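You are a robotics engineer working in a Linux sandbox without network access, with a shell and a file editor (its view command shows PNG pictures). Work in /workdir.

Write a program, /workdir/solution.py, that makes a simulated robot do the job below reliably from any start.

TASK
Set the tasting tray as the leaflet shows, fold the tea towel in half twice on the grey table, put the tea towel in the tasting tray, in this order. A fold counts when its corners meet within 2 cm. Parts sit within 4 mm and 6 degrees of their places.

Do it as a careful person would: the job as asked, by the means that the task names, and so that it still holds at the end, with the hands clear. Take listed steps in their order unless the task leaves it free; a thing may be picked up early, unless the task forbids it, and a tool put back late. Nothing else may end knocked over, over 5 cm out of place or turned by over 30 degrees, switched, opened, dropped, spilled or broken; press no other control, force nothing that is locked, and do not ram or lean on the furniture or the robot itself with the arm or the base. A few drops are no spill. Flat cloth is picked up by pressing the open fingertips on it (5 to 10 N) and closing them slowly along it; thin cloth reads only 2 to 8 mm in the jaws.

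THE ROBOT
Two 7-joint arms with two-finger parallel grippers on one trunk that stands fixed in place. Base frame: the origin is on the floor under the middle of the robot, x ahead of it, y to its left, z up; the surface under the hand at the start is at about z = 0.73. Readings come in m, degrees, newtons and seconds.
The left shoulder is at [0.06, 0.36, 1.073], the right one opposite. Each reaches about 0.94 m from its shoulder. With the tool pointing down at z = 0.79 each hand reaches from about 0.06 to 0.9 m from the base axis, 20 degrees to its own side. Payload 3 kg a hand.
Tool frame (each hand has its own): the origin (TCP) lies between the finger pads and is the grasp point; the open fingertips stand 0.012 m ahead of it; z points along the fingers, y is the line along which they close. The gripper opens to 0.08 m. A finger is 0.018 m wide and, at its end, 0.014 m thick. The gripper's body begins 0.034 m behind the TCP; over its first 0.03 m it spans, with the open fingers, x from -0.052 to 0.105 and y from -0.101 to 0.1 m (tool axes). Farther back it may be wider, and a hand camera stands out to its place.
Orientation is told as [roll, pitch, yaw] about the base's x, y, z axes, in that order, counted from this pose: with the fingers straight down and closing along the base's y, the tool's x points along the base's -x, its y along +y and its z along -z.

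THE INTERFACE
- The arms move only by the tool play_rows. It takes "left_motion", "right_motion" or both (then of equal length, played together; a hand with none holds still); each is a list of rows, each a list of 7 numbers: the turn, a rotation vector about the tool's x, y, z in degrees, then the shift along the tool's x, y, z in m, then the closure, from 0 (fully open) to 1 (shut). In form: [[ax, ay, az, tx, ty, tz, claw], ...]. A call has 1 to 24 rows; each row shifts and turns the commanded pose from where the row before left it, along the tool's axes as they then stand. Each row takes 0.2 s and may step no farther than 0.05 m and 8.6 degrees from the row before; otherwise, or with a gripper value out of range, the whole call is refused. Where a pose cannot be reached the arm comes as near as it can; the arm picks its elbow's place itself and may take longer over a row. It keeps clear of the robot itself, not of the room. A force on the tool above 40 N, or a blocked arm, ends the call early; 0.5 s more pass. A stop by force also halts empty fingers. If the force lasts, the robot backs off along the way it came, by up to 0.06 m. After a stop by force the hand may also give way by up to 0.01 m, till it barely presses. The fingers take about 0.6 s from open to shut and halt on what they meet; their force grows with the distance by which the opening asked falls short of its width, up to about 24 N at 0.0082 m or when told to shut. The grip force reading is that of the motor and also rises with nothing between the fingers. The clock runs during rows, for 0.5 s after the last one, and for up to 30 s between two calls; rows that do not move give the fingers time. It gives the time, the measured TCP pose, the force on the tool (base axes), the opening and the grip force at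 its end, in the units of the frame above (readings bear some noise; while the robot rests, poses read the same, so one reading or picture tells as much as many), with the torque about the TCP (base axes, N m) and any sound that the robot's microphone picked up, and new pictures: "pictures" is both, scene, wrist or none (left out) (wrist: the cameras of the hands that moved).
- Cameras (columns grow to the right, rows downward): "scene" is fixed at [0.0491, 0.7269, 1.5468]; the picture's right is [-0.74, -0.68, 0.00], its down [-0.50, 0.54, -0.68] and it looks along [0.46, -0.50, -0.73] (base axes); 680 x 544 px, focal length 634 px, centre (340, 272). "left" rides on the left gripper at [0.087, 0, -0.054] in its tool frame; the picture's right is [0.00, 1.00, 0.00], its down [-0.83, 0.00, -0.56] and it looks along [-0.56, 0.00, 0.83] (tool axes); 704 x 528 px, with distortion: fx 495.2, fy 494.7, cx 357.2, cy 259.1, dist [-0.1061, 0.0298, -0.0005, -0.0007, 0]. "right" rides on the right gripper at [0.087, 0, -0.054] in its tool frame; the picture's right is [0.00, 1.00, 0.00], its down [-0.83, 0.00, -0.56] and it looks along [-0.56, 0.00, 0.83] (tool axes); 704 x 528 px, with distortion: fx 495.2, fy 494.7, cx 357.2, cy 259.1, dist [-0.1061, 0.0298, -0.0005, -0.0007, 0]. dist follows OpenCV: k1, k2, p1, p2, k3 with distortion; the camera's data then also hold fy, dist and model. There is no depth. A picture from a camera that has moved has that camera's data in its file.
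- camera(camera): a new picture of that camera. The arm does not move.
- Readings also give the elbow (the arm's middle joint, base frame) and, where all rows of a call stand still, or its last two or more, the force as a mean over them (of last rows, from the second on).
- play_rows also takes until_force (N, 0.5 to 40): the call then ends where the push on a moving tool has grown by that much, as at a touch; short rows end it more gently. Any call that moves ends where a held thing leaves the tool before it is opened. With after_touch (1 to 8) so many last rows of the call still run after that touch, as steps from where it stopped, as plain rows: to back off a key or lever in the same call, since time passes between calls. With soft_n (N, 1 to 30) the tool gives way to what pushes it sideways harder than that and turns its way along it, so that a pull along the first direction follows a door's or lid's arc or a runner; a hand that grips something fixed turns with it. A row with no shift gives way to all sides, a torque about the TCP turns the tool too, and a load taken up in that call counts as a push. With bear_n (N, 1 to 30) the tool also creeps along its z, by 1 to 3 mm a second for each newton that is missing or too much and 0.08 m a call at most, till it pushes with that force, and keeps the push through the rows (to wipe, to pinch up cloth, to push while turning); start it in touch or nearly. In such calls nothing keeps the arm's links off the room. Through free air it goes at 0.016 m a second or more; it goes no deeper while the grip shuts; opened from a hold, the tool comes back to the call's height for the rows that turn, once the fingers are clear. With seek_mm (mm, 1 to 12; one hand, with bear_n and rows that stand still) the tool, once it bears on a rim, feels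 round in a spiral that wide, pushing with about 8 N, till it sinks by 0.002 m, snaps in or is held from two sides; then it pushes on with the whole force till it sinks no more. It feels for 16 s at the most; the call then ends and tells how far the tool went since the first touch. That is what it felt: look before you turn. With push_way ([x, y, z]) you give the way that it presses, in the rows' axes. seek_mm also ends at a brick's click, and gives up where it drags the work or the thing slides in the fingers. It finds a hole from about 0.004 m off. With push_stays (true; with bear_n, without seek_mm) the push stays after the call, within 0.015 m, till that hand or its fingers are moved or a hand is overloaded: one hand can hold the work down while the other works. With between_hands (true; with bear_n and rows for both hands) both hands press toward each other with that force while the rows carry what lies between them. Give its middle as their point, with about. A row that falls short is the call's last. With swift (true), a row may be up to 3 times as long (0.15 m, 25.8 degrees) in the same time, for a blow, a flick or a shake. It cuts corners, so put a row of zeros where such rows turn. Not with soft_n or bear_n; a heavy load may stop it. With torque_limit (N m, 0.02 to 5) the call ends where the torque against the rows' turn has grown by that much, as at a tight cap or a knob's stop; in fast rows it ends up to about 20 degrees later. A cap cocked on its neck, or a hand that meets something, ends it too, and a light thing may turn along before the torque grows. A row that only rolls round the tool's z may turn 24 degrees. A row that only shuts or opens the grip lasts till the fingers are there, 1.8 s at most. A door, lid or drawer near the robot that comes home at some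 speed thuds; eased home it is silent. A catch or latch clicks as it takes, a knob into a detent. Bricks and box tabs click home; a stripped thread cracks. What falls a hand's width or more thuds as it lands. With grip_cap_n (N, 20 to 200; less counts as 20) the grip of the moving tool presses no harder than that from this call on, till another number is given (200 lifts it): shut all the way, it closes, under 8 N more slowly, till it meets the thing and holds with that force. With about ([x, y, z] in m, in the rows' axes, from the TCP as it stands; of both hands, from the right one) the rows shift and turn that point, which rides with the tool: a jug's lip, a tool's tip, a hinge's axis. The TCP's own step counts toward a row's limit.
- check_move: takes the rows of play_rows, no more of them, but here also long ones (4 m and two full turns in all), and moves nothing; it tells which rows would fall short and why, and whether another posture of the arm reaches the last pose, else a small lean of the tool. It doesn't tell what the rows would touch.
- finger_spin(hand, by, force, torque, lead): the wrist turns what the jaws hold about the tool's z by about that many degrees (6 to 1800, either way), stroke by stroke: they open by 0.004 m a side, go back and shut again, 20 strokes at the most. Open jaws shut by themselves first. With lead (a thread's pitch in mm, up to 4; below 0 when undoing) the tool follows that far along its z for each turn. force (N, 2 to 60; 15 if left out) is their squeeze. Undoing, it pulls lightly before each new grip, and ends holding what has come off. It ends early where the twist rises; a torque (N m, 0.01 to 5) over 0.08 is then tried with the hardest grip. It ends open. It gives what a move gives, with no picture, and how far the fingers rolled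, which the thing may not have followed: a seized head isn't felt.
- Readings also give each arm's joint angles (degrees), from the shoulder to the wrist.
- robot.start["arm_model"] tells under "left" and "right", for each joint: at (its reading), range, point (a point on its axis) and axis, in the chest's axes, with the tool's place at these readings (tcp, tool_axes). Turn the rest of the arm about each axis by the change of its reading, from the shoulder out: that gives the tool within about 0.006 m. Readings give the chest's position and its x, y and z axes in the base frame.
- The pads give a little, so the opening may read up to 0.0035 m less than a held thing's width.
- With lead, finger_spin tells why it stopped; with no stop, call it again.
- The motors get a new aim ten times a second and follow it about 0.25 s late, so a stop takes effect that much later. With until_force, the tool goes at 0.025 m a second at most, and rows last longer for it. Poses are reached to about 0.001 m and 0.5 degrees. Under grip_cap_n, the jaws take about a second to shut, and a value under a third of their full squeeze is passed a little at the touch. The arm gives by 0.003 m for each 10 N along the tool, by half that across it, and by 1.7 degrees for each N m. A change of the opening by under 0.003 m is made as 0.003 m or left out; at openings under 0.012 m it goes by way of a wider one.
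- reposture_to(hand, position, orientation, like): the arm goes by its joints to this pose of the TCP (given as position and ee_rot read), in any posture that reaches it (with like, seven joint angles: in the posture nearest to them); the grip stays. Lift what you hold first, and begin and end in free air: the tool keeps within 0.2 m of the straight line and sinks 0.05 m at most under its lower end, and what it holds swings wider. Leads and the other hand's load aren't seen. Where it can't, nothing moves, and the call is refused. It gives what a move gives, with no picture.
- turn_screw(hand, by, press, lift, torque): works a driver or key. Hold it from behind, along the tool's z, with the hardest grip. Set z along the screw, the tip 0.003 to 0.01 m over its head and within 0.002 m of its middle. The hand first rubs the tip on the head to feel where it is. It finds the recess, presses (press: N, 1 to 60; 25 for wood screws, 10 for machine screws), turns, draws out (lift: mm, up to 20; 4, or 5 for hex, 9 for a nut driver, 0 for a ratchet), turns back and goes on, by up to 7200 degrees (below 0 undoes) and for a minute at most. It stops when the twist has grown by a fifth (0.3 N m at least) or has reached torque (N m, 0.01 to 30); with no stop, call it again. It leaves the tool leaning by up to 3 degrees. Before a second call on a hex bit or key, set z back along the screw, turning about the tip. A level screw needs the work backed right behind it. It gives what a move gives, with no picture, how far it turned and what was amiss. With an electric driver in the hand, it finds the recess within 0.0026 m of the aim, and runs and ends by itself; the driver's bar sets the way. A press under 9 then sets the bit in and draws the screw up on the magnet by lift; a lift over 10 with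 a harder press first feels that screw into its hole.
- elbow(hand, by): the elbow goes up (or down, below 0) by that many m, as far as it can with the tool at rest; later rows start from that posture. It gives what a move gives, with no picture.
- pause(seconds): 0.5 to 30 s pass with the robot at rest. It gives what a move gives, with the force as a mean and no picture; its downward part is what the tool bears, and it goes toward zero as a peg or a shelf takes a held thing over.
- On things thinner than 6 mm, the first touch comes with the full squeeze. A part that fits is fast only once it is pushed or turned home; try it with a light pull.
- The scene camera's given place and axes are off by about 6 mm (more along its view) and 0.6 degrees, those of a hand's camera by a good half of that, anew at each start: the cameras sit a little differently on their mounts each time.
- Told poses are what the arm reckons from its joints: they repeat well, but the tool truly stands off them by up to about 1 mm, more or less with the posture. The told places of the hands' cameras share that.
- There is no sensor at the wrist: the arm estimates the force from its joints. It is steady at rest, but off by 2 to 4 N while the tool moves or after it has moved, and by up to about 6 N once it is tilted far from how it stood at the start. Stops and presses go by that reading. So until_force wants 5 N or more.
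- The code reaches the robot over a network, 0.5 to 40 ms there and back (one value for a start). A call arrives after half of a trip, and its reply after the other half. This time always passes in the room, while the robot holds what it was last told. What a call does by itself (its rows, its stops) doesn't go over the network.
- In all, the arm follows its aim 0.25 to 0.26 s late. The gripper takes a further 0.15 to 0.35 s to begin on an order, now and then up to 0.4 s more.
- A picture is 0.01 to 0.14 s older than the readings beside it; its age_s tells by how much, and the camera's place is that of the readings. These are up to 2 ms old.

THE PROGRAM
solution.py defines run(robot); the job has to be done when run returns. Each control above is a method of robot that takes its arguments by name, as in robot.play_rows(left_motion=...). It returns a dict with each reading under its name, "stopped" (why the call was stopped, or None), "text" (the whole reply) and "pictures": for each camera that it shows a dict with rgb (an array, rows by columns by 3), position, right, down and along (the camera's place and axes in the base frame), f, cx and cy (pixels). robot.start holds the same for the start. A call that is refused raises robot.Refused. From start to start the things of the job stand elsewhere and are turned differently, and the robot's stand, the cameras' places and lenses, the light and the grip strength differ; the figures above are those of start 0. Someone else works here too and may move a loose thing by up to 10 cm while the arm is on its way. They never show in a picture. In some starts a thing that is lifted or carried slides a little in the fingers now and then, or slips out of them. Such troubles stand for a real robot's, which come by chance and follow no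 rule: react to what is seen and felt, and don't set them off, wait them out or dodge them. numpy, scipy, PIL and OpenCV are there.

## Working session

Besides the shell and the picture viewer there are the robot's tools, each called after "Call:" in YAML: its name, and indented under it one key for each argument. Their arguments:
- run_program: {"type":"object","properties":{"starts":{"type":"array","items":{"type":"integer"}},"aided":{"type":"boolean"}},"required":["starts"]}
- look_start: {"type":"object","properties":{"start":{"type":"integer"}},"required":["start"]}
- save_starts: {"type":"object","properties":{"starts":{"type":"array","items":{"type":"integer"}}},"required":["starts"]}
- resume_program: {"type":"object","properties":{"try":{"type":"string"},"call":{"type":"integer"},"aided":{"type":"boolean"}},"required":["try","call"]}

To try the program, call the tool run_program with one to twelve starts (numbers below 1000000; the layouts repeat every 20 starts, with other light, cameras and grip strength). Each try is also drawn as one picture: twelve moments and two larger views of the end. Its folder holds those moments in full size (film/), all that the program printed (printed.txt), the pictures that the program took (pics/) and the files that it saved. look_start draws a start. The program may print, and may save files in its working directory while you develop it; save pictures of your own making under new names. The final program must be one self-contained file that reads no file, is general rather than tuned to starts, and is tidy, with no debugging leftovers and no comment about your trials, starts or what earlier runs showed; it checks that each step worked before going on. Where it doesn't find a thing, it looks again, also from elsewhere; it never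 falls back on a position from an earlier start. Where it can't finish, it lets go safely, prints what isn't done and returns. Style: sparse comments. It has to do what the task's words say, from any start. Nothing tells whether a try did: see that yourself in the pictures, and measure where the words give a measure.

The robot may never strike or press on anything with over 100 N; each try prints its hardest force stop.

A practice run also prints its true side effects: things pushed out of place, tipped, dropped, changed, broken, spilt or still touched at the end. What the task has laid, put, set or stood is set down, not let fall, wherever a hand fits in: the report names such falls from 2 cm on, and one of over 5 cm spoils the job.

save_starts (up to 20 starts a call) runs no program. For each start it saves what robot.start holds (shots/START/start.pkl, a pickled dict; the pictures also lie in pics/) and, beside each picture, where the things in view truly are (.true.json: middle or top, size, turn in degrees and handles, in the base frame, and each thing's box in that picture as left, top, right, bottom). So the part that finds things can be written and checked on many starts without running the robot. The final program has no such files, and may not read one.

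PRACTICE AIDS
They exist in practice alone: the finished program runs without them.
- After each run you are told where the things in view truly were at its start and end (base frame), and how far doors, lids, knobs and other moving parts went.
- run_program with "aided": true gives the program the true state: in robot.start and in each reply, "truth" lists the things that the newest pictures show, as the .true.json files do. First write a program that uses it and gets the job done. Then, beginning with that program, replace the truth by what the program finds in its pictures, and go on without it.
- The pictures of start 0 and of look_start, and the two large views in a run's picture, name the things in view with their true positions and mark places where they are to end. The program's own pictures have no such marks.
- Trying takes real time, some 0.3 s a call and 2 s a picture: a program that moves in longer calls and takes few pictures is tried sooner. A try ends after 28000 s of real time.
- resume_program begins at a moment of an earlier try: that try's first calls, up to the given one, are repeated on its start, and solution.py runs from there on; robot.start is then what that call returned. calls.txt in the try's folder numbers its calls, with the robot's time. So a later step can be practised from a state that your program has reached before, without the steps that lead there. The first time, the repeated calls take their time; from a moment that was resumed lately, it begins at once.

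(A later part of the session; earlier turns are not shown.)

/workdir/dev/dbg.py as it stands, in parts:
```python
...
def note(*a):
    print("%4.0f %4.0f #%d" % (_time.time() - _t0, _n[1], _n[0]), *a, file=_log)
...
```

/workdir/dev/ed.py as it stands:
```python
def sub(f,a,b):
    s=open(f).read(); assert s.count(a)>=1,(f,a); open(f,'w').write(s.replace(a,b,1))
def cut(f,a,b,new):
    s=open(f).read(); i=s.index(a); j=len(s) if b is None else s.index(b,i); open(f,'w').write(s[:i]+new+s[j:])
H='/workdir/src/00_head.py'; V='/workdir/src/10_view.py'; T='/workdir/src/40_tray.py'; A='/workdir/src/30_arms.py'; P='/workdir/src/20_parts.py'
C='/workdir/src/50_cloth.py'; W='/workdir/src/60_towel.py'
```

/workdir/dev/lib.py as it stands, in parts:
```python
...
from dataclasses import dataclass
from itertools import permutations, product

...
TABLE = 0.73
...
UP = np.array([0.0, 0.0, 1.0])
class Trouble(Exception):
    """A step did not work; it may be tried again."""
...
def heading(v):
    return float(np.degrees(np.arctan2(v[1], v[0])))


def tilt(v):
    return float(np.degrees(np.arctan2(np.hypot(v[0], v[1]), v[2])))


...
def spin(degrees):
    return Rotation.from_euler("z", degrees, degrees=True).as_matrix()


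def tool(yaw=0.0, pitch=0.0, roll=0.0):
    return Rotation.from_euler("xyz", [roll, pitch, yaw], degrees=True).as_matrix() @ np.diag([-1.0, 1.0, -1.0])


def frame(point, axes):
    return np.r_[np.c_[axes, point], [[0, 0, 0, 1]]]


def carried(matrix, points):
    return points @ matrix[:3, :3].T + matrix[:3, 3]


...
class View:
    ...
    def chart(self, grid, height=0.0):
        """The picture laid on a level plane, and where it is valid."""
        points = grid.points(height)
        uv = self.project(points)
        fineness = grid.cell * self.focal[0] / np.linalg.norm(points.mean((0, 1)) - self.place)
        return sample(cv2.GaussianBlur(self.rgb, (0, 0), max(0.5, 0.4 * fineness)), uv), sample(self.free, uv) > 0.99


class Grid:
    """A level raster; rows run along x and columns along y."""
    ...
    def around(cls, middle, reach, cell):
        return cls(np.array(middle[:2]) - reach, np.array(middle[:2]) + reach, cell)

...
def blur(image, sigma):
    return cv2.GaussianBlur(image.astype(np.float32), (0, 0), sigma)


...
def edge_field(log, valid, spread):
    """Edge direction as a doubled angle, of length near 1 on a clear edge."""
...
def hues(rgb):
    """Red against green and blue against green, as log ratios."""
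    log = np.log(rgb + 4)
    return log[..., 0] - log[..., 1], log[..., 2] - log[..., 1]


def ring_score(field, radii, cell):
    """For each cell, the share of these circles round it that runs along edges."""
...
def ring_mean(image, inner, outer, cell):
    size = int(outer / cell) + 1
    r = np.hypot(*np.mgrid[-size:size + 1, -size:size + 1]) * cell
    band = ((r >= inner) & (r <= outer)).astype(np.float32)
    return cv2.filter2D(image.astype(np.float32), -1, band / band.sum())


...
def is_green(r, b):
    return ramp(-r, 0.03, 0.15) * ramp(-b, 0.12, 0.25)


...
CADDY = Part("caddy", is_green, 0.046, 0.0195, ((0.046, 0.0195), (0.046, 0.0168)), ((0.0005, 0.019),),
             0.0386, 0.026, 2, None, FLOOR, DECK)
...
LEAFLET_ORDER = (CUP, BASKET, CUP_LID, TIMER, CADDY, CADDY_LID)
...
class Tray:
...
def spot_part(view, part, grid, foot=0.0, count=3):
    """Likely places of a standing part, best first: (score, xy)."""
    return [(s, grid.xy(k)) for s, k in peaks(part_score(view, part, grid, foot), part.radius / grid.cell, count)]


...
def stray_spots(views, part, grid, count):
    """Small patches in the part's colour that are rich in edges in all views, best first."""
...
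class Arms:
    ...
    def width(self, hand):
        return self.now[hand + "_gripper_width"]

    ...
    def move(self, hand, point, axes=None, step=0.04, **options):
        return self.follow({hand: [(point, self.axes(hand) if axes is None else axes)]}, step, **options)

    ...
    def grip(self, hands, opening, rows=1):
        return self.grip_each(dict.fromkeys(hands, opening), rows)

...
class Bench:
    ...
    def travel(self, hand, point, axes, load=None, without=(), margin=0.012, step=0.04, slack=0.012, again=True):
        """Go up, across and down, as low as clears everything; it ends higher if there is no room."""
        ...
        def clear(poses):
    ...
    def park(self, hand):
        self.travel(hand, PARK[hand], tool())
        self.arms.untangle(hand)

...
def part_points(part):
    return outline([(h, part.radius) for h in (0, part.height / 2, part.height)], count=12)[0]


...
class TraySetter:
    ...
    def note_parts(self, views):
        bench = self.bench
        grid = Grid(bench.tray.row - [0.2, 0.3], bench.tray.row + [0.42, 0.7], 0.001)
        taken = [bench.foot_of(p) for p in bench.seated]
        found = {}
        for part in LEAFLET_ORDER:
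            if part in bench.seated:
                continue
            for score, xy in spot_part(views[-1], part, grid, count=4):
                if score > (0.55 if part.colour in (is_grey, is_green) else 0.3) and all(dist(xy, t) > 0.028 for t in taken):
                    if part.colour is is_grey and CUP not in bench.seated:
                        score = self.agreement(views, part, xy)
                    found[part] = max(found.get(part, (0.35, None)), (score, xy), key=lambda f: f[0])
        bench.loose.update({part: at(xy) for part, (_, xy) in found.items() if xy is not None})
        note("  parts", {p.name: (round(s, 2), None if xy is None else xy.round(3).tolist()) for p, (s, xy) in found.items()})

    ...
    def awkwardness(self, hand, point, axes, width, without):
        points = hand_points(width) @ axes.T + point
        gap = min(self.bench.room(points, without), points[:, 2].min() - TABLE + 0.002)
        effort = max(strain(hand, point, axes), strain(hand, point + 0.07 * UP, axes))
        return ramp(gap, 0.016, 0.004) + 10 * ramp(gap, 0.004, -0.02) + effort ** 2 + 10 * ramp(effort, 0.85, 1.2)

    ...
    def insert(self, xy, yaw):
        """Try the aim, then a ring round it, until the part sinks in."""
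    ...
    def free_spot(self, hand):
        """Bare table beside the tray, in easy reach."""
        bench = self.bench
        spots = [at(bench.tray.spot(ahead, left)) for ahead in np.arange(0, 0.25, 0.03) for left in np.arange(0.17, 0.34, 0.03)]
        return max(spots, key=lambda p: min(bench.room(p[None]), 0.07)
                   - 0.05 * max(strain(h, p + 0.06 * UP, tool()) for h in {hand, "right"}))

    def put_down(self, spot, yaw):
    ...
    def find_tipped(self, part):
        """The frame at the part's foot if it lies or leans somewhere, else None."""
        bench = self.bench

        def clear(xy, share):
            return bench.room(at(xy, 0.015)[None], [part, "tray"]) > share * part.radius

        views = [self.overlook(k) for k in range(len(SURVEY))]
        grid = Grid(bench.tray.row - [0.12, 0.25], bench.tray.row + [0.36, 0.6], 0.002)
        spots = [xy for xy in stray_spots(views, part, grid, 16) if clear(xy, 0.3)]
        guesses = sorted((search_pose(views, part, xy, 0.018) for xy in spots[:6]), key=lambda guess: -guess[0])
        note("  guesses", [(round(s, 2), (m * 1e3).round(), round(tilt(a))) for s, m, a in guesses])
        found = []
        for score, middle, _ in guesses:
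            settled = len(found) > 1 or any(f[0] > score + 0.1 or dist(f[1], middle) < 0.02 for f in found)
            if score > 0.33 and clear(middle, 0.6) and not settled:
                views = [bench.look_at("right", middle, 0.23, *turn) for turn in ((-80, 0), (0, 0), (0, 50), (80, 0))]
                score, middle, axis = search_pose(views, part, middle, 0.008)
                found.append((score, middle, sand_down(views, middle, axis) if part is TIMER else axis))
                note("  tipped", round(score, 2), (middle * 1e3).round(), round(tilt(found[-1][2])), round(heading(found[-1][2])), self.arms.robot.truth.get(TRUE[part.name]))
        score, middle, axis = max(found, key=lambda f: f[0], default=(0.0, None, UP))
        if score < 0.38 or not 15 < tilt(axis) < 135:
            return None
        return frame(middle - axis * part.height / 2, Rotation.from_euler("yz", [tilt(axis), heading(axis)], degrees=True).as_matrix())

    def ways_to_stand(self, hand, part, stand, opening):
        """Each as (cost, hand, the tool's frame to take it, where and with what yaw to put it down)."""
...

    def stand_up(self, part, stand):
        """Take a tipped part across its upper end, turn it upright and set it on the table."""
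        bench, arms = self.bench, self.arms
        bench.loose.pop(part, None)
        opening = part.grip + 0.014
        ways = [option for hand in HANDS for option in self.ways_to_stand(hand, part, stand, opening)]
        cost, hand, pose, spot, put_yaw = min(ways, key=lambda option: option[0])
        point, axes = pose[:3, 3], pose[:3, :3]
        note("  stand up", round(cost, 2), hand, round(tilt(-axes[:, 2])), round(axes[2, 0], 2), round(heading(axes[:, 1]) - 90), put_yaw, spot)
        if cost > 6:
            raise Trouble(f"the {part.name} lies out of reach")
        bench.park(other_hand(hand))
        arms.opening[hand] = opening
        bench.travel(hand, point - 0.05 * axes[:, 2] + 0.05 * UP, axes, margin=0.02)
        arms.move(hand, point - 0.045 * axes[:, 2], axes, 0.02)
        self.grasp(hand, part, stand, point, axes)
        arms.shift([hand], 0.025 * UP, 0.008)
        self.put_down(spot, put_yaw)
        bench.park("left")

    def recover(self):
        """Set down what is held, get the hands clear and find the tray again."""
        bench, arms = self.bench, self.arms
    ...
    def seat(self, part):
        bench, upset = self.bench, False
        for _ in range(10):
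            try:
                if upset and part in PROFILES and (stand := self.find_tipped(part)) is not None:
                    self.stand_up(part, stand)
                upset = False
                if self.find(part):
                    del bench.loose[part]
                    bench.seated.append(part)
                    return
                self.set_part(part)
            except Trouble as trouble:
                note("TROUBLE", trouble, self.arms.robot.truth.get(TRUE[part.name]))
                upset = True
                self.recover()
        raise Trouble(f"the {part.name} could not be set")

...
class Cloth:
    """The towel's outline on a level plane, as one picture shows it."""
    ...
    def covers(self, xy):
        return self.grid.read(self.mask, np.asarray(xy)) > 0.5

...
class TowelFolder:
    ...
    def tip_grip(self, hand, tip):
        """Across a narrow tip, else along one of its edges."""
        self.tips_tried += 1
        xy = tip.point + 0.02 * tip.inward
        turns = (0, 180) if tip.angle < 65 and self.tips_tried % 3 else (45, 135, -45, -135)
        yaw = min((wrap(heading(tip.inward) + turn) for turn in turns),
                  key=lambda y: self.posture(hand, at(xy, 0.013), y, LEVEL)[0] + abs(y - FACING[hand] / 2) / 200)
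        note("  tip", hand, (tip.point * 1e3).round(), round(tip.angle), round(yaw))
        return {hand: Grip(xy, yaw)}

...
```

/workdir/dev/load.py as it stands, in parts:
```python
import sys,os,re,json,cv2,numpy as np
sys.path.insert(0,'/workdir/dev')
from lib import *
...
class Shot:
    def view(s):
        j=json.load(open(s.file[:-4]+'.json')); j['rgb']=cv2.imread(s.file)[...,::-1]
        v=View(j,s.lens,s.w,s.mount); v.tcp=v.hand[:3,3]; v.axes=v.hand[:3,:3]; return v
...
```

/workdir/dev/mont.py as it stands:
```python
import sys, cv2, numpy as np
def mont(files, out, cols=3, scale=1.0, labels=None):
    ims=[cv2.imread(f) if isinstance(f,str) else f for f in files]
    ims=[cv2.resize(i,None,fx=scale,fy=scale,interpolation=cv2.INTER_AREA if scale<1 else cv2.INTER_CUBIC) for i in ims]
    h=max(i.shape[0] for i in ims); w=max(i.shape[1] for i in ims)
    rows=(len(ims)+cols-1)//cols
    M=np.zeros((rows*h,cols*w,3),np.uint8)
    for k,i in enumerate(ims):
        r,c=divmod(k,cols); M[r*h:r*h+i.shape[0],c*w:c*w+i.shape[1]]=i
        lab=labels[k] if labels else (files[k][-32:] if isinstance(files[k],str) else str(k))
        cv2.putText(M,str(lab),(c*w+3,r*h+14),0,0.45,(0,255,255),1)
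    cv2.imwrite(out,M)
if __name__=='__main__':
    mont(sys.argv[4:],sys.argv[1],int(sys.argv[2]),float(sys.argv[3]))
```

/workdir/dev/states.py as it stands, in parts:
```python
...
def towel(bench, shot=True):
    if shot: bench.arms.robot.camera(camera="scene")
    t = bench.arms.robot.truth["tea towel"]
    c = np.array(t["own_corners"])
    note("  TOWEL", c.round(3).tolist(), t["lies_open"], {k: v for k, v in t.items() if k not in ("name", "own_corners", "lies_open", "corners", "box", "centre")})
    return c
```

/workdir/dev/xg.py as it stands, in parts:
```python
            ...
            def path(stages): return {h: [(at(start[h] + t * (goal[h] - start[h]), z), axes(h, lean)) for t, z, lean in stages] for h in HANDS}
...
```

```bash
cd /workdir && cat > /tmp/e.py <<'EOF'
import sys; sys.path.insert(0,'/workdir/dev')
from ed import *
sub(T,'''        found = {}
        for part in LEAFLET_ORDER:''','''        towel, found = Cloth(views[-1], grid, bench.tray, 0.03), {}
        for part in LEAFLET_ORDER:''')
sub(T,'''count=4):
                if score >''','''count=6 if part is CADDY else 4):
                if part is CADDY and towel.area > 0.008 and towel.covers(xy):
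                    score -= 0.2
                if score >''')
sub(T,'''        spots = [xy for xy in stray_spots(views, part, grid, 16) if clear(xy, 0.3)]
''','''        towel = Cloth(views[1], Grid(bench.tray.row - [0.12, 0.25], bench.tray.row + [0.4, 0.8], 0.001), bench.tray, 0.02)
        spots = [xy for xy in stray_spots(views, part, grid, 24)
                 if clear(xy, 0.3) and not (part is CADDY and towel.area > 0.008 and towel.covers(xy))]
''')
sub(T,'if score < 0.38 or not 15','if score < (0.5 if part is CADDY else 0.38) or not 15')
sub(T,'''    def stand_up(self, part, stand):
''','''    def lay_clear(self, part, stand, opening):
        """Take a tipped part from above and lay it where the hand has room to stand it up; returns its new frame."""
        bench, arms = self.bench, self.arms
        middle, along = carried(stand, UP * part.height / 2), heading(stand[:3, 2])
        spot = self.free_spot("right") + UP * (middle[2] - TABLE)
        options = []
        for turn in range(-135, 181, 45):
            motion = frame(spot, spin(turn)) @ frame(-middle, np.eye(3))
            later = min(option[0] for option in self.ways_to_stand("right", part, motion @ stand, opening))
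            for yaw, shift, roll in product((along, along + 180), (-0.3, 0, 0.3), (-20, 0, 20)):
                take = frame(middle + shift * (part.height - 0.01) * stand[:3, 2] + 0.004 * UP, tool(yaw, 0, roll))
                cost = sum(self.awkwardness("right", p[:3, 3], p[:3, :3], part.grip + 0.008, []) for p in (take, motion @ take))
                options.append((cost + later + abs(shift) + abs(roll) / 60 + abs(turn) / 400, take, motion))
        cost, take, motion = min(options, key=lambda option: option[0])
        note("  lay clear", round(cost, 2), take[:3, 3], tilt(-take[:3, 2]), heading(motion[:3, 0]), spot)
        point, axes, put = take[:3, 3], take[:3, :3], motion @ take
        bench.park("left")
        arms.opening["right"] = part.grip + 0.008
        bench.travel("right", point - 0.06 * axes[:, 2], axes, margin=0.02)
        arms.move("right", point, axes, 0.005, until_force=12)
        arms.grip(["right"], 0.0)
        if arms.width("right") < 0.6 * part.grip:
            raise Trouble(f"the {part.name} is not in the fingers")
        arms.shift(["right"], 0.035 * UP, 0.01)
        load = carried(np.linalg.inv(take) @ stand, part_points(part))
        bench.travel("right", put[:3, 3] + 0.02 * UP, put[:3, :3], load, margin=0.006, step=0.03)
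        arms.move("right", put[:3, 3] - 0.002 * UP, put[:3, :3], 0.003, until_force=9)
        arms.grip(["right"], part.grip + 0.008)
        arms.shift(["right"], -0.06 * put[:3, 2], 0.015)

    def stand_up(self, part, stand, tried):
''')
sub(T,'''Take a tipped part from above and lay it where the hand has room to stand it up; returns its new frame.''','''Take a tipped part from above and lay it where the hand has room to stand it up.''')
sub(T,'''        if cost > 6:
            raise Trouble(f"the {part.name} lies out of reach")
''','''        if tried % 3 == (0 if cost > 3 else 2):
            self.lay_clear(part, stand, opening)
            raise Trouble(f"the {part.name} still lies on its side")
        if cost > 6:
            raise Trouble(f"the {part.name} lies out of reach")
''')
sub(T,'''        bench, upset = self.bench, False
''','''        bench, upset, tried = self.bench, False, count()
''')
sub(T,'self.stand_up(part, stand)','self.stand_up(part, stand, next(tried))')
sub(H,'import permutations, product','import count, permutations, product')
EOF
python3 /tmp/e.py; grep -n "count" src/*.py | grep -v "count=\|counts" | cut -c1-150 | head -20; cat > /tmp/t.py <<'EOF'
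import sys; sys.path.insert(0,'/workdir/dev')
from load import *
S=load('169_start64'); v=S[136].view(); tray=Tray(np.array([.409,-.314]),0)
grid = Grid(tray.row - [0.2, 0.3], tray.row + [0.42, 0.7], 0.001)
import time; t=time.time(); c=Cloth(v,grid,tray,.03); print(time.time()-t, c.area)
print([(round(s,2),(xy*1e3).round(),c.covers(xy)) for s,xy in spot_part(v,CADDY,grid,count=6)])
g=Grid.around(np.array([.397,-.094]),.03,.001); rgb,valid=v.chart(g,.046); r,b=hues(blur(rgb,1))
print((r[30,8:53:3]*100).round()); print((b[30,8:53:3]*100).round())
ring = ring_score(edge_field(np.log(rgb + 8), valid, 0.8), [.0195,.0168], g.cell); print(ring.max(), ring_mean(is_green(r,b),0,.0185,.001)[30,30])
EOF
./mk; python3 /tmp/t.py
```

```text
src/00_head.py:4:from itertools import count, permutations, product
src/10_view.py:143:def peaks(score, apart, count):
src/10_view.py:145:    for _ in range(count):
src/20_parts.py:30:    """A round part. Heights count from its foot; a circle is (height, radius)."""
src/20_parts.py:90:    return [(s, grid.xy(k)) for s, k in peaks(part_score(view, part, grid, foot), part.radius / grid.cell, count)]
src/20_parts.py:118:    angle = np.radians((towards or 0) + np.linspace(-arc, arc, int(count * arc / 180) + 8, endpoint=False))
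src/20_parts.py:238:        votes = np.convolve(np.bincount(bins, weight, 3), np.ones(3), "same")
src/25_fallen.py:28:        count = int(np.ceil((high[0] - low[0]) / 0.012))
src/25_fallen.py:29:        for k, sign in np.ndindex(count, 2):
src/25_fallen.py:30:            point, step = (np.array([[0, (-1) ** sign * r, h]]) for h, r in (low + (high - low) * (k + 0.5) / count, (high - low) 
src/25_fallen.py:91:def stray_spots(views, part, grid, count):
src/25_fallen.py:100:    score = np.ma.median(marks, 0).filled(0) * (marks.count(0) > 1)
src/25_fallen.py:101:    return [grid.xy(index) for value, index in peaks(score, 0.03 / grid.cell, count) if value > 0]
src/30_arms.py:27:    """This yaw, counted within the range of the hand's last joint."""
src/30_arms.py:82:            count = int(np.ceil(max(max(np.linalg.norm(b[0] - a[0]) / step, 1e-3,
src/30_arms.py:86:                openings = np.linspace(self.opening[hand], (*leg[1], self.opening[hand])[2], count + 1)
src/30_arms.py:87:                for k in range(count):
src/30_arms.py:88:                    (p, axes), (q, turned) = between(*leg, k / count), between(*leg, (k + 1) / count)
src/40_tray.py:444:        bench, upset, tried = self.bench, False, count()
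src/60_towel.py:127:            count = int(max(np.linalg.norm(goal - last[hand]) for hand, goal in zip(paths, goals)) / 0.15) + 1Traceback (most recent call last):
  File "/tmp/t.py", line 3, in <module>
    S=load('169_start64'); v=S[136].view(); tray=Tray(np.array([.409,-.314]),0)
                             ~^^^^^
IndexError: tuple index out of range
```

```bash
cd /workdir && cat > /tmp/e.py <<'EOF'
import sys; sys.path.insert(0,'/workdir/dev')
from ed import *
sub(H,'import count, permutations','import permutations')
sub(T,'''self.bench, False, count()
        for _ in range(10):''','''self.bench, False, 0
        for _ in range(12):''')
sub(T,'''                    self.stand_up(part, stand, next(tried))
''','''                    tried += 1
                    if not self.stand_up(part, stand, tried):
                        continue
''')
sub(T,'''        if tried % 3 == (0 if cost > 3 else 2):
            self.lay_clear(part, stand, opening)
            raise Trouble(f"the {part.name} still lies on its side")
''','''        if (tried % 2 if cost > 3 else tried % 3 == 0):
            self.lay_clear(part, stand, opening)
            return False
''')
sub(T,'''        self.put_down(spot, put_yaw)
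        bench.park("left")

    def recover''','''        self.put_down(spot, put_yaw)
        bench.park("left")
        return True

    def recover''')
sub(T,'turn it upright and set it on the table."""','turn it upright and set it on the table; returns whether it stands."""')
EOF
python3 /tmp/e.py; ./mk; sed -n 30,40p dev/load.py; sed -i "s/S=load('169_start64')/S=load('169_start64')[0]/" /tmp/t.py; python3 /tmp/t.py
```

```text
        m=re.match(r"#(\d+) [\d.]+ camera \{'camera': '(\w+)'",l)
        if m:
            s=Shot(); s.file=f'{d}/pics/{fs.pop(0)}'; s.hand=m[2]
            if m[2] in last:
                s.p,s.r,s.w=last[m[2]]; s.mount=mount[m[2]]; s.lens=lens[m[2]]; out[int(m[1])]=s
    return out,log
0.3088803291320801 0.024571
[(0.6, array([607., 179.]), np.True_), (0.53, array([450., 205.]), np.True_), (0.39, array([535., 245.]), np.True_), (0.37, array([481., 222.]), np.True_), (0.35, array([572., 206.]), np.True_), (0.29, array([398., -95.]), np.False_)]
[  6.  -3. -12.  -9.  -6.  -7. -10. -10.  -8.  -9.  -9.  -9.  -7.  -3.   4.]
[ -6. -15. -43. -51. -50. -52. -53. -53. -53. -55. -55. -55. -45. -18.  -9.]
0.78701377 0.39140907
```

```bash
cd /workdir && for s in 89 91; do echo "== $s"; sed -n '/TRAYDONE/,$p' runs/169_start$s/log.txt | grep -E "LOOK|TROUBLE" | cut -c6-200 | sed -E 's/area //; s/True //; s/\. / /g; s/\.\]/]/g; s/ o[01]\..*//; s/T\[\[[-0-9]+,[-0-9]+,([-0-9]+)\],\[[-0-9]+,[-0-9]+,([-0-9]+)\],\[[-0-9]+,[-0-9]+,([-0-9]+)\],\[[-0-9]+,[-0-9]+,([-0-9]+)\]\]/z \1 \2 \3 \4/; s/#[0-9]+ LOOK//' | cut -c1-110; done
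```

```text
== 89
 294  variants {}
 299  0 s0t0 0.0260 [116 283  47 262] [282 283] rag 24 z 1 1 1 1
 449  0 s0t0 0.0780 [300 215 252 532] [438 432] rag 48 z 27 13 9 1
 499  0 s1t0 0.1190 [284 410 242 441] [495 505] rag 34 z 15 3 1 13
 548  0 s1t1 0.1276 [280 432 287 444] [519 523] rag 8 z 1 1 14 1
 598  0 s2t1 0.1285 [276 440 291 444] [528 522] rag 14 z 1 1 14 1
 626  0 s2t1 0.1285 [289 443 290 443] [524 534] rag 13 z 1 1 14 1
 676  0 s2t2 0.1289 [294 436 286 446] [533 522] rag 10 z 11 12 14 10
 732  0 s3t2 0.1297 [295 439 289 445] [532 528] rag 10 z 12 8 1 9
 782  0 s3t3 0.1137 [246 430 293 445] [519 509] rag 28 z 23 1 1 4
 833  0 s3t4 0.1298 [290 439 289 449] [533 527] rag 8 z 12 13 11 12
 890  0 s4t4 0.1296 [291 439 289 449] [534 527] rag 8 z 11 8 5 12
 933  1 s4t4 0.0659 [146 448 147 451] [475 471] rag 8 z 17 1 1 14
 950  1 s4t4 0.0656 [147 445 146 449] [472 469] rag 8 z 12 -7 1 14
 971  2 s4t4 0.0333 [156 223 147 216] [267 266] rag 3 z 7 28 1 12
 995  2 s4t4 0.0334 [216 155 223 148] [268 266] rag 4 z 7 25 -2 12
1013 #612 TROUBLE the towel is not in the fingers
1021  2 s4t4 0.0319 [210 154 216 148] [272 250] rag 8 z 6 25 -4 10
1124  0 s0t0 0.0761 [304 220 221 473] [377 430] rag 37 z 12 1 1 14
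1180  0 s1t0 0.1216 [296 376 288 443] [524 479] rag 27 z 7 16 4 8
1232  0 s1t1 0.1210 [257 424 291 445] [508 518] rag 15 z 1 1 16 1
1282  0 s1t2 0.1290 [285 438 284 448] [527 526] rag 8 z 17 13 2 12
== 91
 207  variants {}
 211  0 s0t0 0.0246 [291  97 260  42] [264 301] rag 48 z 1 1 1 25
 314  0 s0t0 0.0566 [ 16 501  16 512] [514 500] rag 143 z 1 1 30 4
 328 #249 TROUBLE the towel is not in the fingers
 339  0 s0t0 0.0562 [ 32 515  14 498] [500 513] rag 138 z 1 1 15 4
 451  0 s0t0 0.0637 [234 252 174 465] [416 380] rag 52 z 35 9 23 1
 507  0 s1t0 0.1123 [238 427 291 443] [508 509] rag 21 z 9 1 1 2
 554  0 s1t1 0.1164 [296 419 280 444] [522 515] rag 37 z 1 16 14 2
 565 #373 TROUBLE the fingers did not reach the towel
 582  0 s1t1 0.1165 [294 419 280 443] [521 514] rag 35 z 1 16 14 2
 594 #390 TROUBLE the fingers did not reach the towel
 611  0 s1t1 0.1163 [297 419 277 443] [521 515] rag 37 z 1 16 14 2
 622 #407 TROUBLE the fingers did not reach the towel
 640  0 s1t1 0.1165 [296 420 282 442] [521 516] rag 38 z 1 16 14 2
 654 #424 TROUBLE the fingers did not reach the towel
 671  0 s1t1 0.1164 [295 420 279 443] [521 515] rag 36 z 1 16 14 2
 683 #441 TROUBLE the fingers did not reach the towel
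 700  0 s1t1 0.1165 [297 420 279 443] [522 516] rag 36 z 1 16 14 2
 712 #458 TROUBLE the fingers did not reach the towel
 730  0 s1t1 0.1164 [296 420 277 443] [520 515] rag 35 z 1 16 14 2
 741 #475 TROUBLE the fingers did not reach the towel
 758  0 s1t1 0.1167 [297 420 284 444] [523 517] rag 38 z 1 16 14 2
 770 #492 TROUBLE the fingers did not reach the towel
 788  0 s1t1 0.1165 [293 420 277 443] [521 514] rag 34 z 1 16 14 2
 800 #509 TROUBLE the fingers did not reach the towel
 818  0 s1t1 0.1164 [297 419 279 443] [522 515] rag 36 z 1 16 14 2
 830 #526 TROUBLE the fingers did not reach the towel
 848  0 s1t1 0.1165 [294 420 279 443] [521 515] rag 35 z 1 16 14 2
 860 #543 TROUBLE the fingers did not reach the towel
 877  0 s1t1 0.1165 [293 420 278 443] [521 514] rag 35 z 1 16 14 2
 889 #560 TROUBLE the fingers did not reach the towel
 906  0 s1t1 0.1164 [299 419 277 443] [520 517] rag 37 z 1 16 14 2
 918 #577 TROUBLE the fingers did not reach the towel
 936  0 s1t1 0.1165 [298 420 279 443] [522 516] rag 36 z 1 16 14 2
 948 #594 TROUBLE the fingers did not reach the towel
 965  0 s1t1 0.1163 [296 419 278 443] [520 515] rag 36 z 1 16 14 2
 976 #611 TROUBLE the fingers did not reach the towel
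 994  0 s1t1 0.1164 [294 420 278 443] [520 515] rag 34 z 1 16 14 2
1006 #628 TROUBLE the fingers did not reach the towel
1023  0 s1t1 0.1165 [295 420 281 443] [522 515] rag 36 z 1 16 14 2
1035 #645 TROUBLE the fingers did not reach the towel
1053  0 s1t1 0.1165 [294 420 280 443] [521 515] rag 36 z 1 16 14 2
1064 #662 TROUBLE the fingers did not reach the towel
1082  0 s1t1 0.1168 [294 420 280 444] [522 515] rag 36 z 1 16 14 2
1094 #679 TROUBLE the fingers did not reach the towel
1112  0 s1t1 0.1163 [297 419 279 443] [521 515] rag 37 z 1 16 14 2
1123 #696 TROUBLE the fingers did not reach the towel
1140  0 s1t1 0.1164 [297 419 280 443] [521 516] rag 37 z 1 16 14 2
1151 #713 TROUBLE the fingers did not reach the towel
1168  0 s1t1 0.1167 [293 420 281 444] [522 514] rag 35 z 1 16 14 2
1180 #730 TROUBLE the fingers did not reach the towel
1197  0 s1t1 0.1164 [297 419 282 443] [523 516] rag 38 z 1 16 14 2
1208 #747 TROUBLE the fingers did not reach the towel
```

```bash
cd /workdir && grep -A8 -E "^ *[0-9]+ +971 " runs/169_start89/log.txt | cut -c6-210; grep -B4 -A1 "#373 TROUBLE" runs/169_start91/log.txt | cut -c6-210; grep -E "^#(369|37[0-3]) " runs/169_start91/trace.txt | cut -c1-230; grep -B3 "#443 TROUBLE" runs/169_start60/log.txt | cut -c6-210; grep -E "^#44[0-3] " runs/169_start60/trace.txt | cut -c1-230; sed -n '/def step/,/return False/p' src/60_towel.py
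```

```text
 971 #590 LOOK 2 s4t4 area 0.0333 True [156. 223. 147. 216.] [267. 266.] rag 3 T[[335,115,7],[327,121,28],[321,109,1],[327,120,12]] o0.26 S30/15
 975 #593 tray 0.92 Tray(row=array([ 0.3589748 , -0.31381264]), yaw=-0.5)
 983 #597    press [(17.0, 2)]
 987 #598    slid [2.9 1.7 2.3]
 995 #602 LOOK 2 s4t4 area 0.0334 True [216. 155. 223. 148.] [268. 266.] rag 4 T[[259,89,7],[260,98,25],[249,98,-2],[258,98,12]] o0.26 S29/13
1001 #606    press [(15.9, 10)]
1010 #609   pinched [0.0]
1013 #612 TROUBLE the towel is not in the fingers
1021 #620 LOOK 2 s4t4 area 0.0319 True [210. 154. 216. 148.] [272. 250.] rag 8 T[[255,88,6],[258,95,25],[246,97,-4],[254,96,10]] o0.25 S31/13
 521 #350    press [(16.2, 7), (13.6, 9)]
 526 #353   pinched [0.0022, 0.0024]
 531 #356   span 0.419 0.421 [0.0022, 0.0024]
 554 #368 LOOK 0 s1t1 area 0.1164 True [296. 419. 280. 444.] [522. 515.] rag 37 T[[237,354,1],[520,349,16],[531,-75,14],[253,-87,2]] o0.89 S520/520
 565 #373 TROUBLE the fingers did not reach the towel
 582 #385 LOOK 0 s1t1 area 0.1165 True [294. 419. 280. 443.] [521. 514.] rag 35 T[[237,354,1],[520,349,16],[531,-75,14],[253,-87,2]] o0.89 S520/520
#369 559.7 play_rows L[11 [ 13.8  17.  439.1] c0.38] p[0.2503 0.3434 0.8059] r[ -0.1  40.3 -87.7] f[-0.5 -2.5  2.7] w0.0500 g0 {}  stops so far: 7, the hardest at 48 N
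#370 560.5 play_rows L[2 [-23.3   1.5  27.3] c0.38] p[0.2503 0.3435 0.7977] r[ -0.1  40.2 -87.6] f[-0.3 -1.4  1.2] w0.0500 g0 {}  left hand out of reach, approached as far as the arm can: row 1 (row 1: the arm would meet the robot
#371 563.5 play_rows R[12 [-109.5  319.1  295.2] c0.38] p[ 0.2696 -0.0744  0.804 ] r[ 0.1  0.3 92.4] f[-1.1  0.2  0.9] w0.0500 g0 {}  stops so far: 7, the hardest at 48 N
#372 564.4 play_rows R[2 [-0.4 -0.2 34. ] c0.38] p[ 0.2705 -0.0745  0.7707] r[-0.2 -0.3 92.5] f[-0.9  1.   0.4] w0.0500 g0 {}  stops so far: 7, the hardest at 48 N
#373 565.1 play_rows L[16 [-41.2   0.1  48.7] c0.38] p[0.2502 0.3436 0.7978] r[ -0.1  40.2 -87.6] f[-0.7 -2.   0.6] w0.0500 g0 {'until_force': 8}  left hand out of reach, approached as far as the arm can: row 1 (row 1: the arm wou
 651 #421   span 0.414 0.421 [0.0027, 0.0025]
 666 #431    press [(15.3, 3), (13.8, 5)]
 676 #437 LOOK 0 s3t2 area 0.1222 True [278. 443. 295. 448.] [531. 528.] rag 24 T[[724,413,1],[461,425,1],[444,-21,1],[736,-22,6]] o0.93 S525/525
 690 #443 TROUBLE the fingers did not reach the towel
#440 685.8 play_rows L[12 [-35.6 228.8 326. ] c0.88] p[0.7125 0.3891 0.8053] r[  0.1  -0.4 -90. ] f[0.9 0.2 2.4] w0.0092 g0 {} 
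#441 686.7 play_rows L[2 [ 1.1 -1.  35.3] c0.88] p[0.7115 0.3902 0.7699] r[  0.2   0.3 -89.9] f[ 0.4 -0.6  2.7] w0.0092 g0 {} 
#442 689.0 play_rows L[9 [-0.2 -0.1 35.9] c0.88] p[0.7128 0.3902 0.7452] r[  0.3   0.3 -89.8] f[-0.2  0.5  2.9] w0.0092 g1 {'until_force': 8} stopped in row 9 (left hand): the force on the tool changed by as much as was asked; the
#443 689.9 play_rows R[17 [22.6 -0.1 61.5] c0.88] p[0.4853 0.3893 0.7957] r[  0.1 -20.3  44.4] f[ 1.2 -2.4  0.7] w0.0096 g0 {'until_force': 8}  right hand out of reach, approached as far as the arm can: row 2 (row 2: the arm would
    def step(self):
        """Look, and do what the towel's shape calls for; returns whether it lies folded in the tray."""
        cloth = self.look()
        corners = cloth.corners()
        note("LOOK", self.folds, "s%dt%d" % (self.spreads, self.turns), "area %.4f" % cloth.area, cloth.whole, (sides(corners) * 1e3).round(), (diagonals(corners) * 1e3).round(), "rag %.0f" % (cloth.raggedness(corners) * 1e3), spy(self, False))
        rec(self, "look", False, corners=corners, folds=self.folds, area=cloth.area, rag=cloth.raggedness(corners))
        if self.folds == 2 and self.bench.tray.gap(cloth.outline).max() < 0.01 and cloth.area > 0.024:
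            return True
        if self.lined_up and self.misses < 4 and self.is_rectangle(cloth, corners, LONG / 2, SHORT / 2, 0.05, 0.04):
            shift, turn = self.misfit(corners)
            if (abs(shift[0]) > 0.0035 or abs(shift[1]) > 0.04 or abs(turn) > 3.5) and self.pulls < 5:
                self.line_up(corners)
            else:
                self.put_in_tray(corners)
        elif (self.folds == 2 and self.is_rectangle(cloth, corners, SHORT / 2, LONG / 2, 0.05, 0.04)
              and self.layers_meet(corners) and self.bench.tray.gap(corners).min() > 0.03):
            self.turn_packet(corners)
        elif self.folds == 1 and self.is_rectangle(cloth, corners, SHORT / 2, LONG, 0.04, 0.04) and self.layers_meet(corners):
            if not self.bench.left_end:
                self.bench.find_table_end(self.near + 0.2)
            if abs(self.overhang(corners) - STRIP_OVERHANG) > 0.005:
                self.push_out(corners)
            else:
                self.fold_across(corners)
        else:
            self.flatten(cloth, corners)
        return False
```

```bash
cd /workdir && cat > /tmp/z.py <<'EOF'
import json,glob,numpy as np
np.set_printoptions(linewidth=200,suppress=True)
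for d in sorted(glob.glob('/workdir/runs/1[4-6][0-9]_start*')):
    r=int(d.split('/')[-1][:3])
    if r not in (144,147,153,169): continue
    try: L=[json.loads(l) for l in open(d+'/data.txt')]
    except: continue
    for i,e in enumerate(L):
        if e['tag']=='look' and e.get('folds')==0 and i+1<len(L) and L[i+1]['tag']=='held' and e['T']:
            T=np.array(e['T']); m=T.mean(0); k=np.array(e['corners'])
            o=[np.linalg.norm(T[:,:2]-c,axis=1).argmin() for c in k]
            ins=[round(np.linalg.norm(T[j,:2]-c)*1e3) for j,c in zip(o,k)]
            two=[x for x in L[i+1:] if x['tag']=='look' and x.get('folds')==2]
            if not two: continue
            P=np.array(two[0]['T'])[[o[2],o[3],o[0],o[1]]]
            S=max(np.linalg.norm(p-q) for p in P for q in P); S2=max(np.linalg.norm(p[:2]-q[:2]) for p in P for q in P)
            tn=''
            if r==169 and len(two)>1:
                c=np.array(two[1]['corners']); v=c[0]-c[3]; tn='turn %.0f y %.0f'%(np.degrees(np.arctan2(v[1],v[0]))-90, c[:,1].mean()*1e3)
            print(d[-11:], 'flat z(ply1..4)',((T[[o[2],o[3],o[0],o[1]],2]-.73)*1e3).round(), 'in',np.array(ins)[[2,3,0,1]],'packet z',((P[:,2]-.73)*1e3).round(),'S %.0f/%.0f'%(S*1e3,S2*1e3),tn)
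EOF
python3 /tmp/z.py
```

```text
144_start25 flat z(ply1..4) [1. 1. 4. 7.] in [2 4 2 4] packet z [ 5.  6. 10. 17.] S 15/12 
144_start30 flat z(ply1..4) [4. 7. 6. 8.] in [2 3 2 4] packet z [ 1.  5.  6. 18.] S 18/9 
144_start32 flat z(ply1..4) [1. 7. 1. 1.] in [4 7 2 0] packet z [ 1.  2.  9. 11.] S 13/9 
144_start34 flat z(ply1..4) [1. 4. 5. 7.] in [4 4 1 3] packet z [ 1.  5.  7. 18.] S 19/8 
147_start37 flat z(ply1..4) [3. 4. 1. 7.] in [3 6 1 3] packet z [1. 3. 5. 8.] S 11/10 
147_start39 flat z(ply1..4) [ 1. 11. 13.  4.] in [ 5 14  3  5] packet z [ 1. 10.  3. 16.] S 27/26 
147_start40 flat z(ply1..4) [6. 4. 1. 1.] in [4 1 4 8] packet z [1. 6. 8. 8.] S 15/15 
147_start42 flat z(ply1..4) [1. 9. 2. 1.] in [22  2  1  3] packet z [ 5. 11.  9.  9.] S 24/24 
153_start44 flat z(ply1..4) [1. 1. 1. 6.] in [7 2 1 4] packet z [ 1.  2.  6. 14.] S 17/12 
153_start45 flat z(ply1..4) [4. 2. 3. 8.] in [2 1 0 3] packet z [ 1.  5.  3. 13.] S 21/18 
153_start46 flat z(ply1..4) [6. 4. 3. 7.] in [2 1 3 5] packet z [2. 3. 4. 8.] S 15/14 
153_start47 flat z(ply1..4) [ 1.  1. 13.  6.] in [ 5  3 10  2] packet z [ 3.  5.  4. 17.] S 16/9 
153_start48 flat z(ply1..4) [5. 1. 4. 4.] in [5 1 3 7] packet z [ 1.  2.  4. 12.] S 17/14 
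153_start52 flat z(ply1..4) [6. 5. 4. 8.] in [2 4 3 3] packet z [ 1.  4.  6. 15.] S 21/17 
153_start52 flat z(ply1..4) [5. 9. 2. 8.] in [2 5 1 5] packet z [ 3.  7.  1. 15.] S 19/18 
153_start53 flat z(ply1..4) [1. 1. 1. 7.] in [8 3 2 4] packet z [ 4.  6. 11. 16.] S 17/11 
153_start54 flat z(ply1..4) [ 4.  2. 16.  7.] in [2 5 5 3] packet z [ 1.  3.  3. 22.] S 25/13 
153_start55 flat z(ply1..4) [1. 5. 8. 5.] in [3 2 6 3] packet z [ 1.  4.  1. 11.] S 16/14 
153_start56 flat z(ply1..4) [7. 1. 1. 4.] in [4 3 3 4] packet z [ 1.  3. 11. 16.] S 19/13 
169_start60 flat z(ply1..4) [ 1.  1.  8. 12.] in [2 1 2 7] packet z [ 1.  4.  8. 23.] S 23/10 turn 3 y 113
169_start62 flat z(ply1..4) [ 4.  1.  1. 17.] in [ 3  5  4 12] packet z [ 1.  2. 19. 30.] S 35/20 turn 3 y -36
169_start67 flat z(ply1..4) [7. 1. 1. 1.] in [3 3 5 8] packet z [ 1.  2. 14. 16.] S 15/5 turn 17 y 67
169_start69 flat z(ply1..4) [1. 7. 3. 8.] in [5 3 2 6] packet z [ 1.  8.  8. 14.] S 14/6 turn 1 y 67
169_start71 flat z(ply1..4) [1. 1. 4. 8.] in [1 5 4 5] packet z [ 4.  6. 11. 20.] S 17/5 turn 6 y 61
169_start73 flat z(ply1..4) [1. 1. 7. 1.] in [4 1 3 7] packet z [ 1.  2.  6. 13.] S 12/9 turn 7 y -83
169_start76 flat z(ply1..4) [ 1.  5. -1.  3.] in [7 3 2 3] packet z [ 4.  8. 14. 18.] S 18/11 turn 2 y 9
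169_start78 flat z(ply1..4) [1. 6. 4. 7.] in [2 3 1 5] packet z [ 1.  4.  4. 19.] S 18/8 turn 6 y 64
169_start89 flat z(ply1..4) [ 5. 12. 11.  8.] in [ 3 13  6  3] packet z [ 1. 12.  7. 28.] S 30/15 turn 23 y 73
```

```bash
cd /workdir; ls; ls src; wc -l src/*; cat mk; cat dev/ed.py
```

```text
__pycache__
bak
dev
f2
f3
f4
final.py
lg
mk
pics
pt
rs
runs
rx
s3
s4
see
sh
shots
show
solution.py
src
start0
t2
tl
v2
view
xb
xf
00_head.py
10_view.py
20_parts.py
25_fallen.py
30_arms.py
40_tray.py
50_cloth.py
60_towel.py
70_main.py
    85 src/00_head.py
   151 src/10_view.py
   272 src/20_parts.py
   103 src/25_fallen.py
   316 src/30_arms.py
   474 src/40_tray.py
   138 src/50_cloth.py
   687 src/60_towel.py
    47 src/70_main.py
  2273 total
#!/bin/bash
# usage: ./mk [extra files]  -> solution.py ; lib.py holds the sources without extras
cd /workdir; cat src/*.py > dev/lib.py; cat src/*.py "$@" > solution.py; python3 -m py_compile solution.py
def sub(f,a,b):
    s=open(f).read(); assert s.count(a)>=1,(f,a); open(f,'w').write(s.replace(a,b,1))
def cut(f,a,b,new):
    s=open(f).read(); i=s.index(a); j=len(s) if b is None else s.index(b,i); open(f,'w').write(s[:i]+new+s[j:])
H='/workdir/src/00_head.py'; V='/workdir/src/10_view.py'; T='/workdir/src/40_tray.py'; A='/workdir/src/30_arms.py'; P='/workdir/src/20_parts.py'
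C='/workdir/src/50_cloth.py'; W='/workdir/src/60_towel.py'
```

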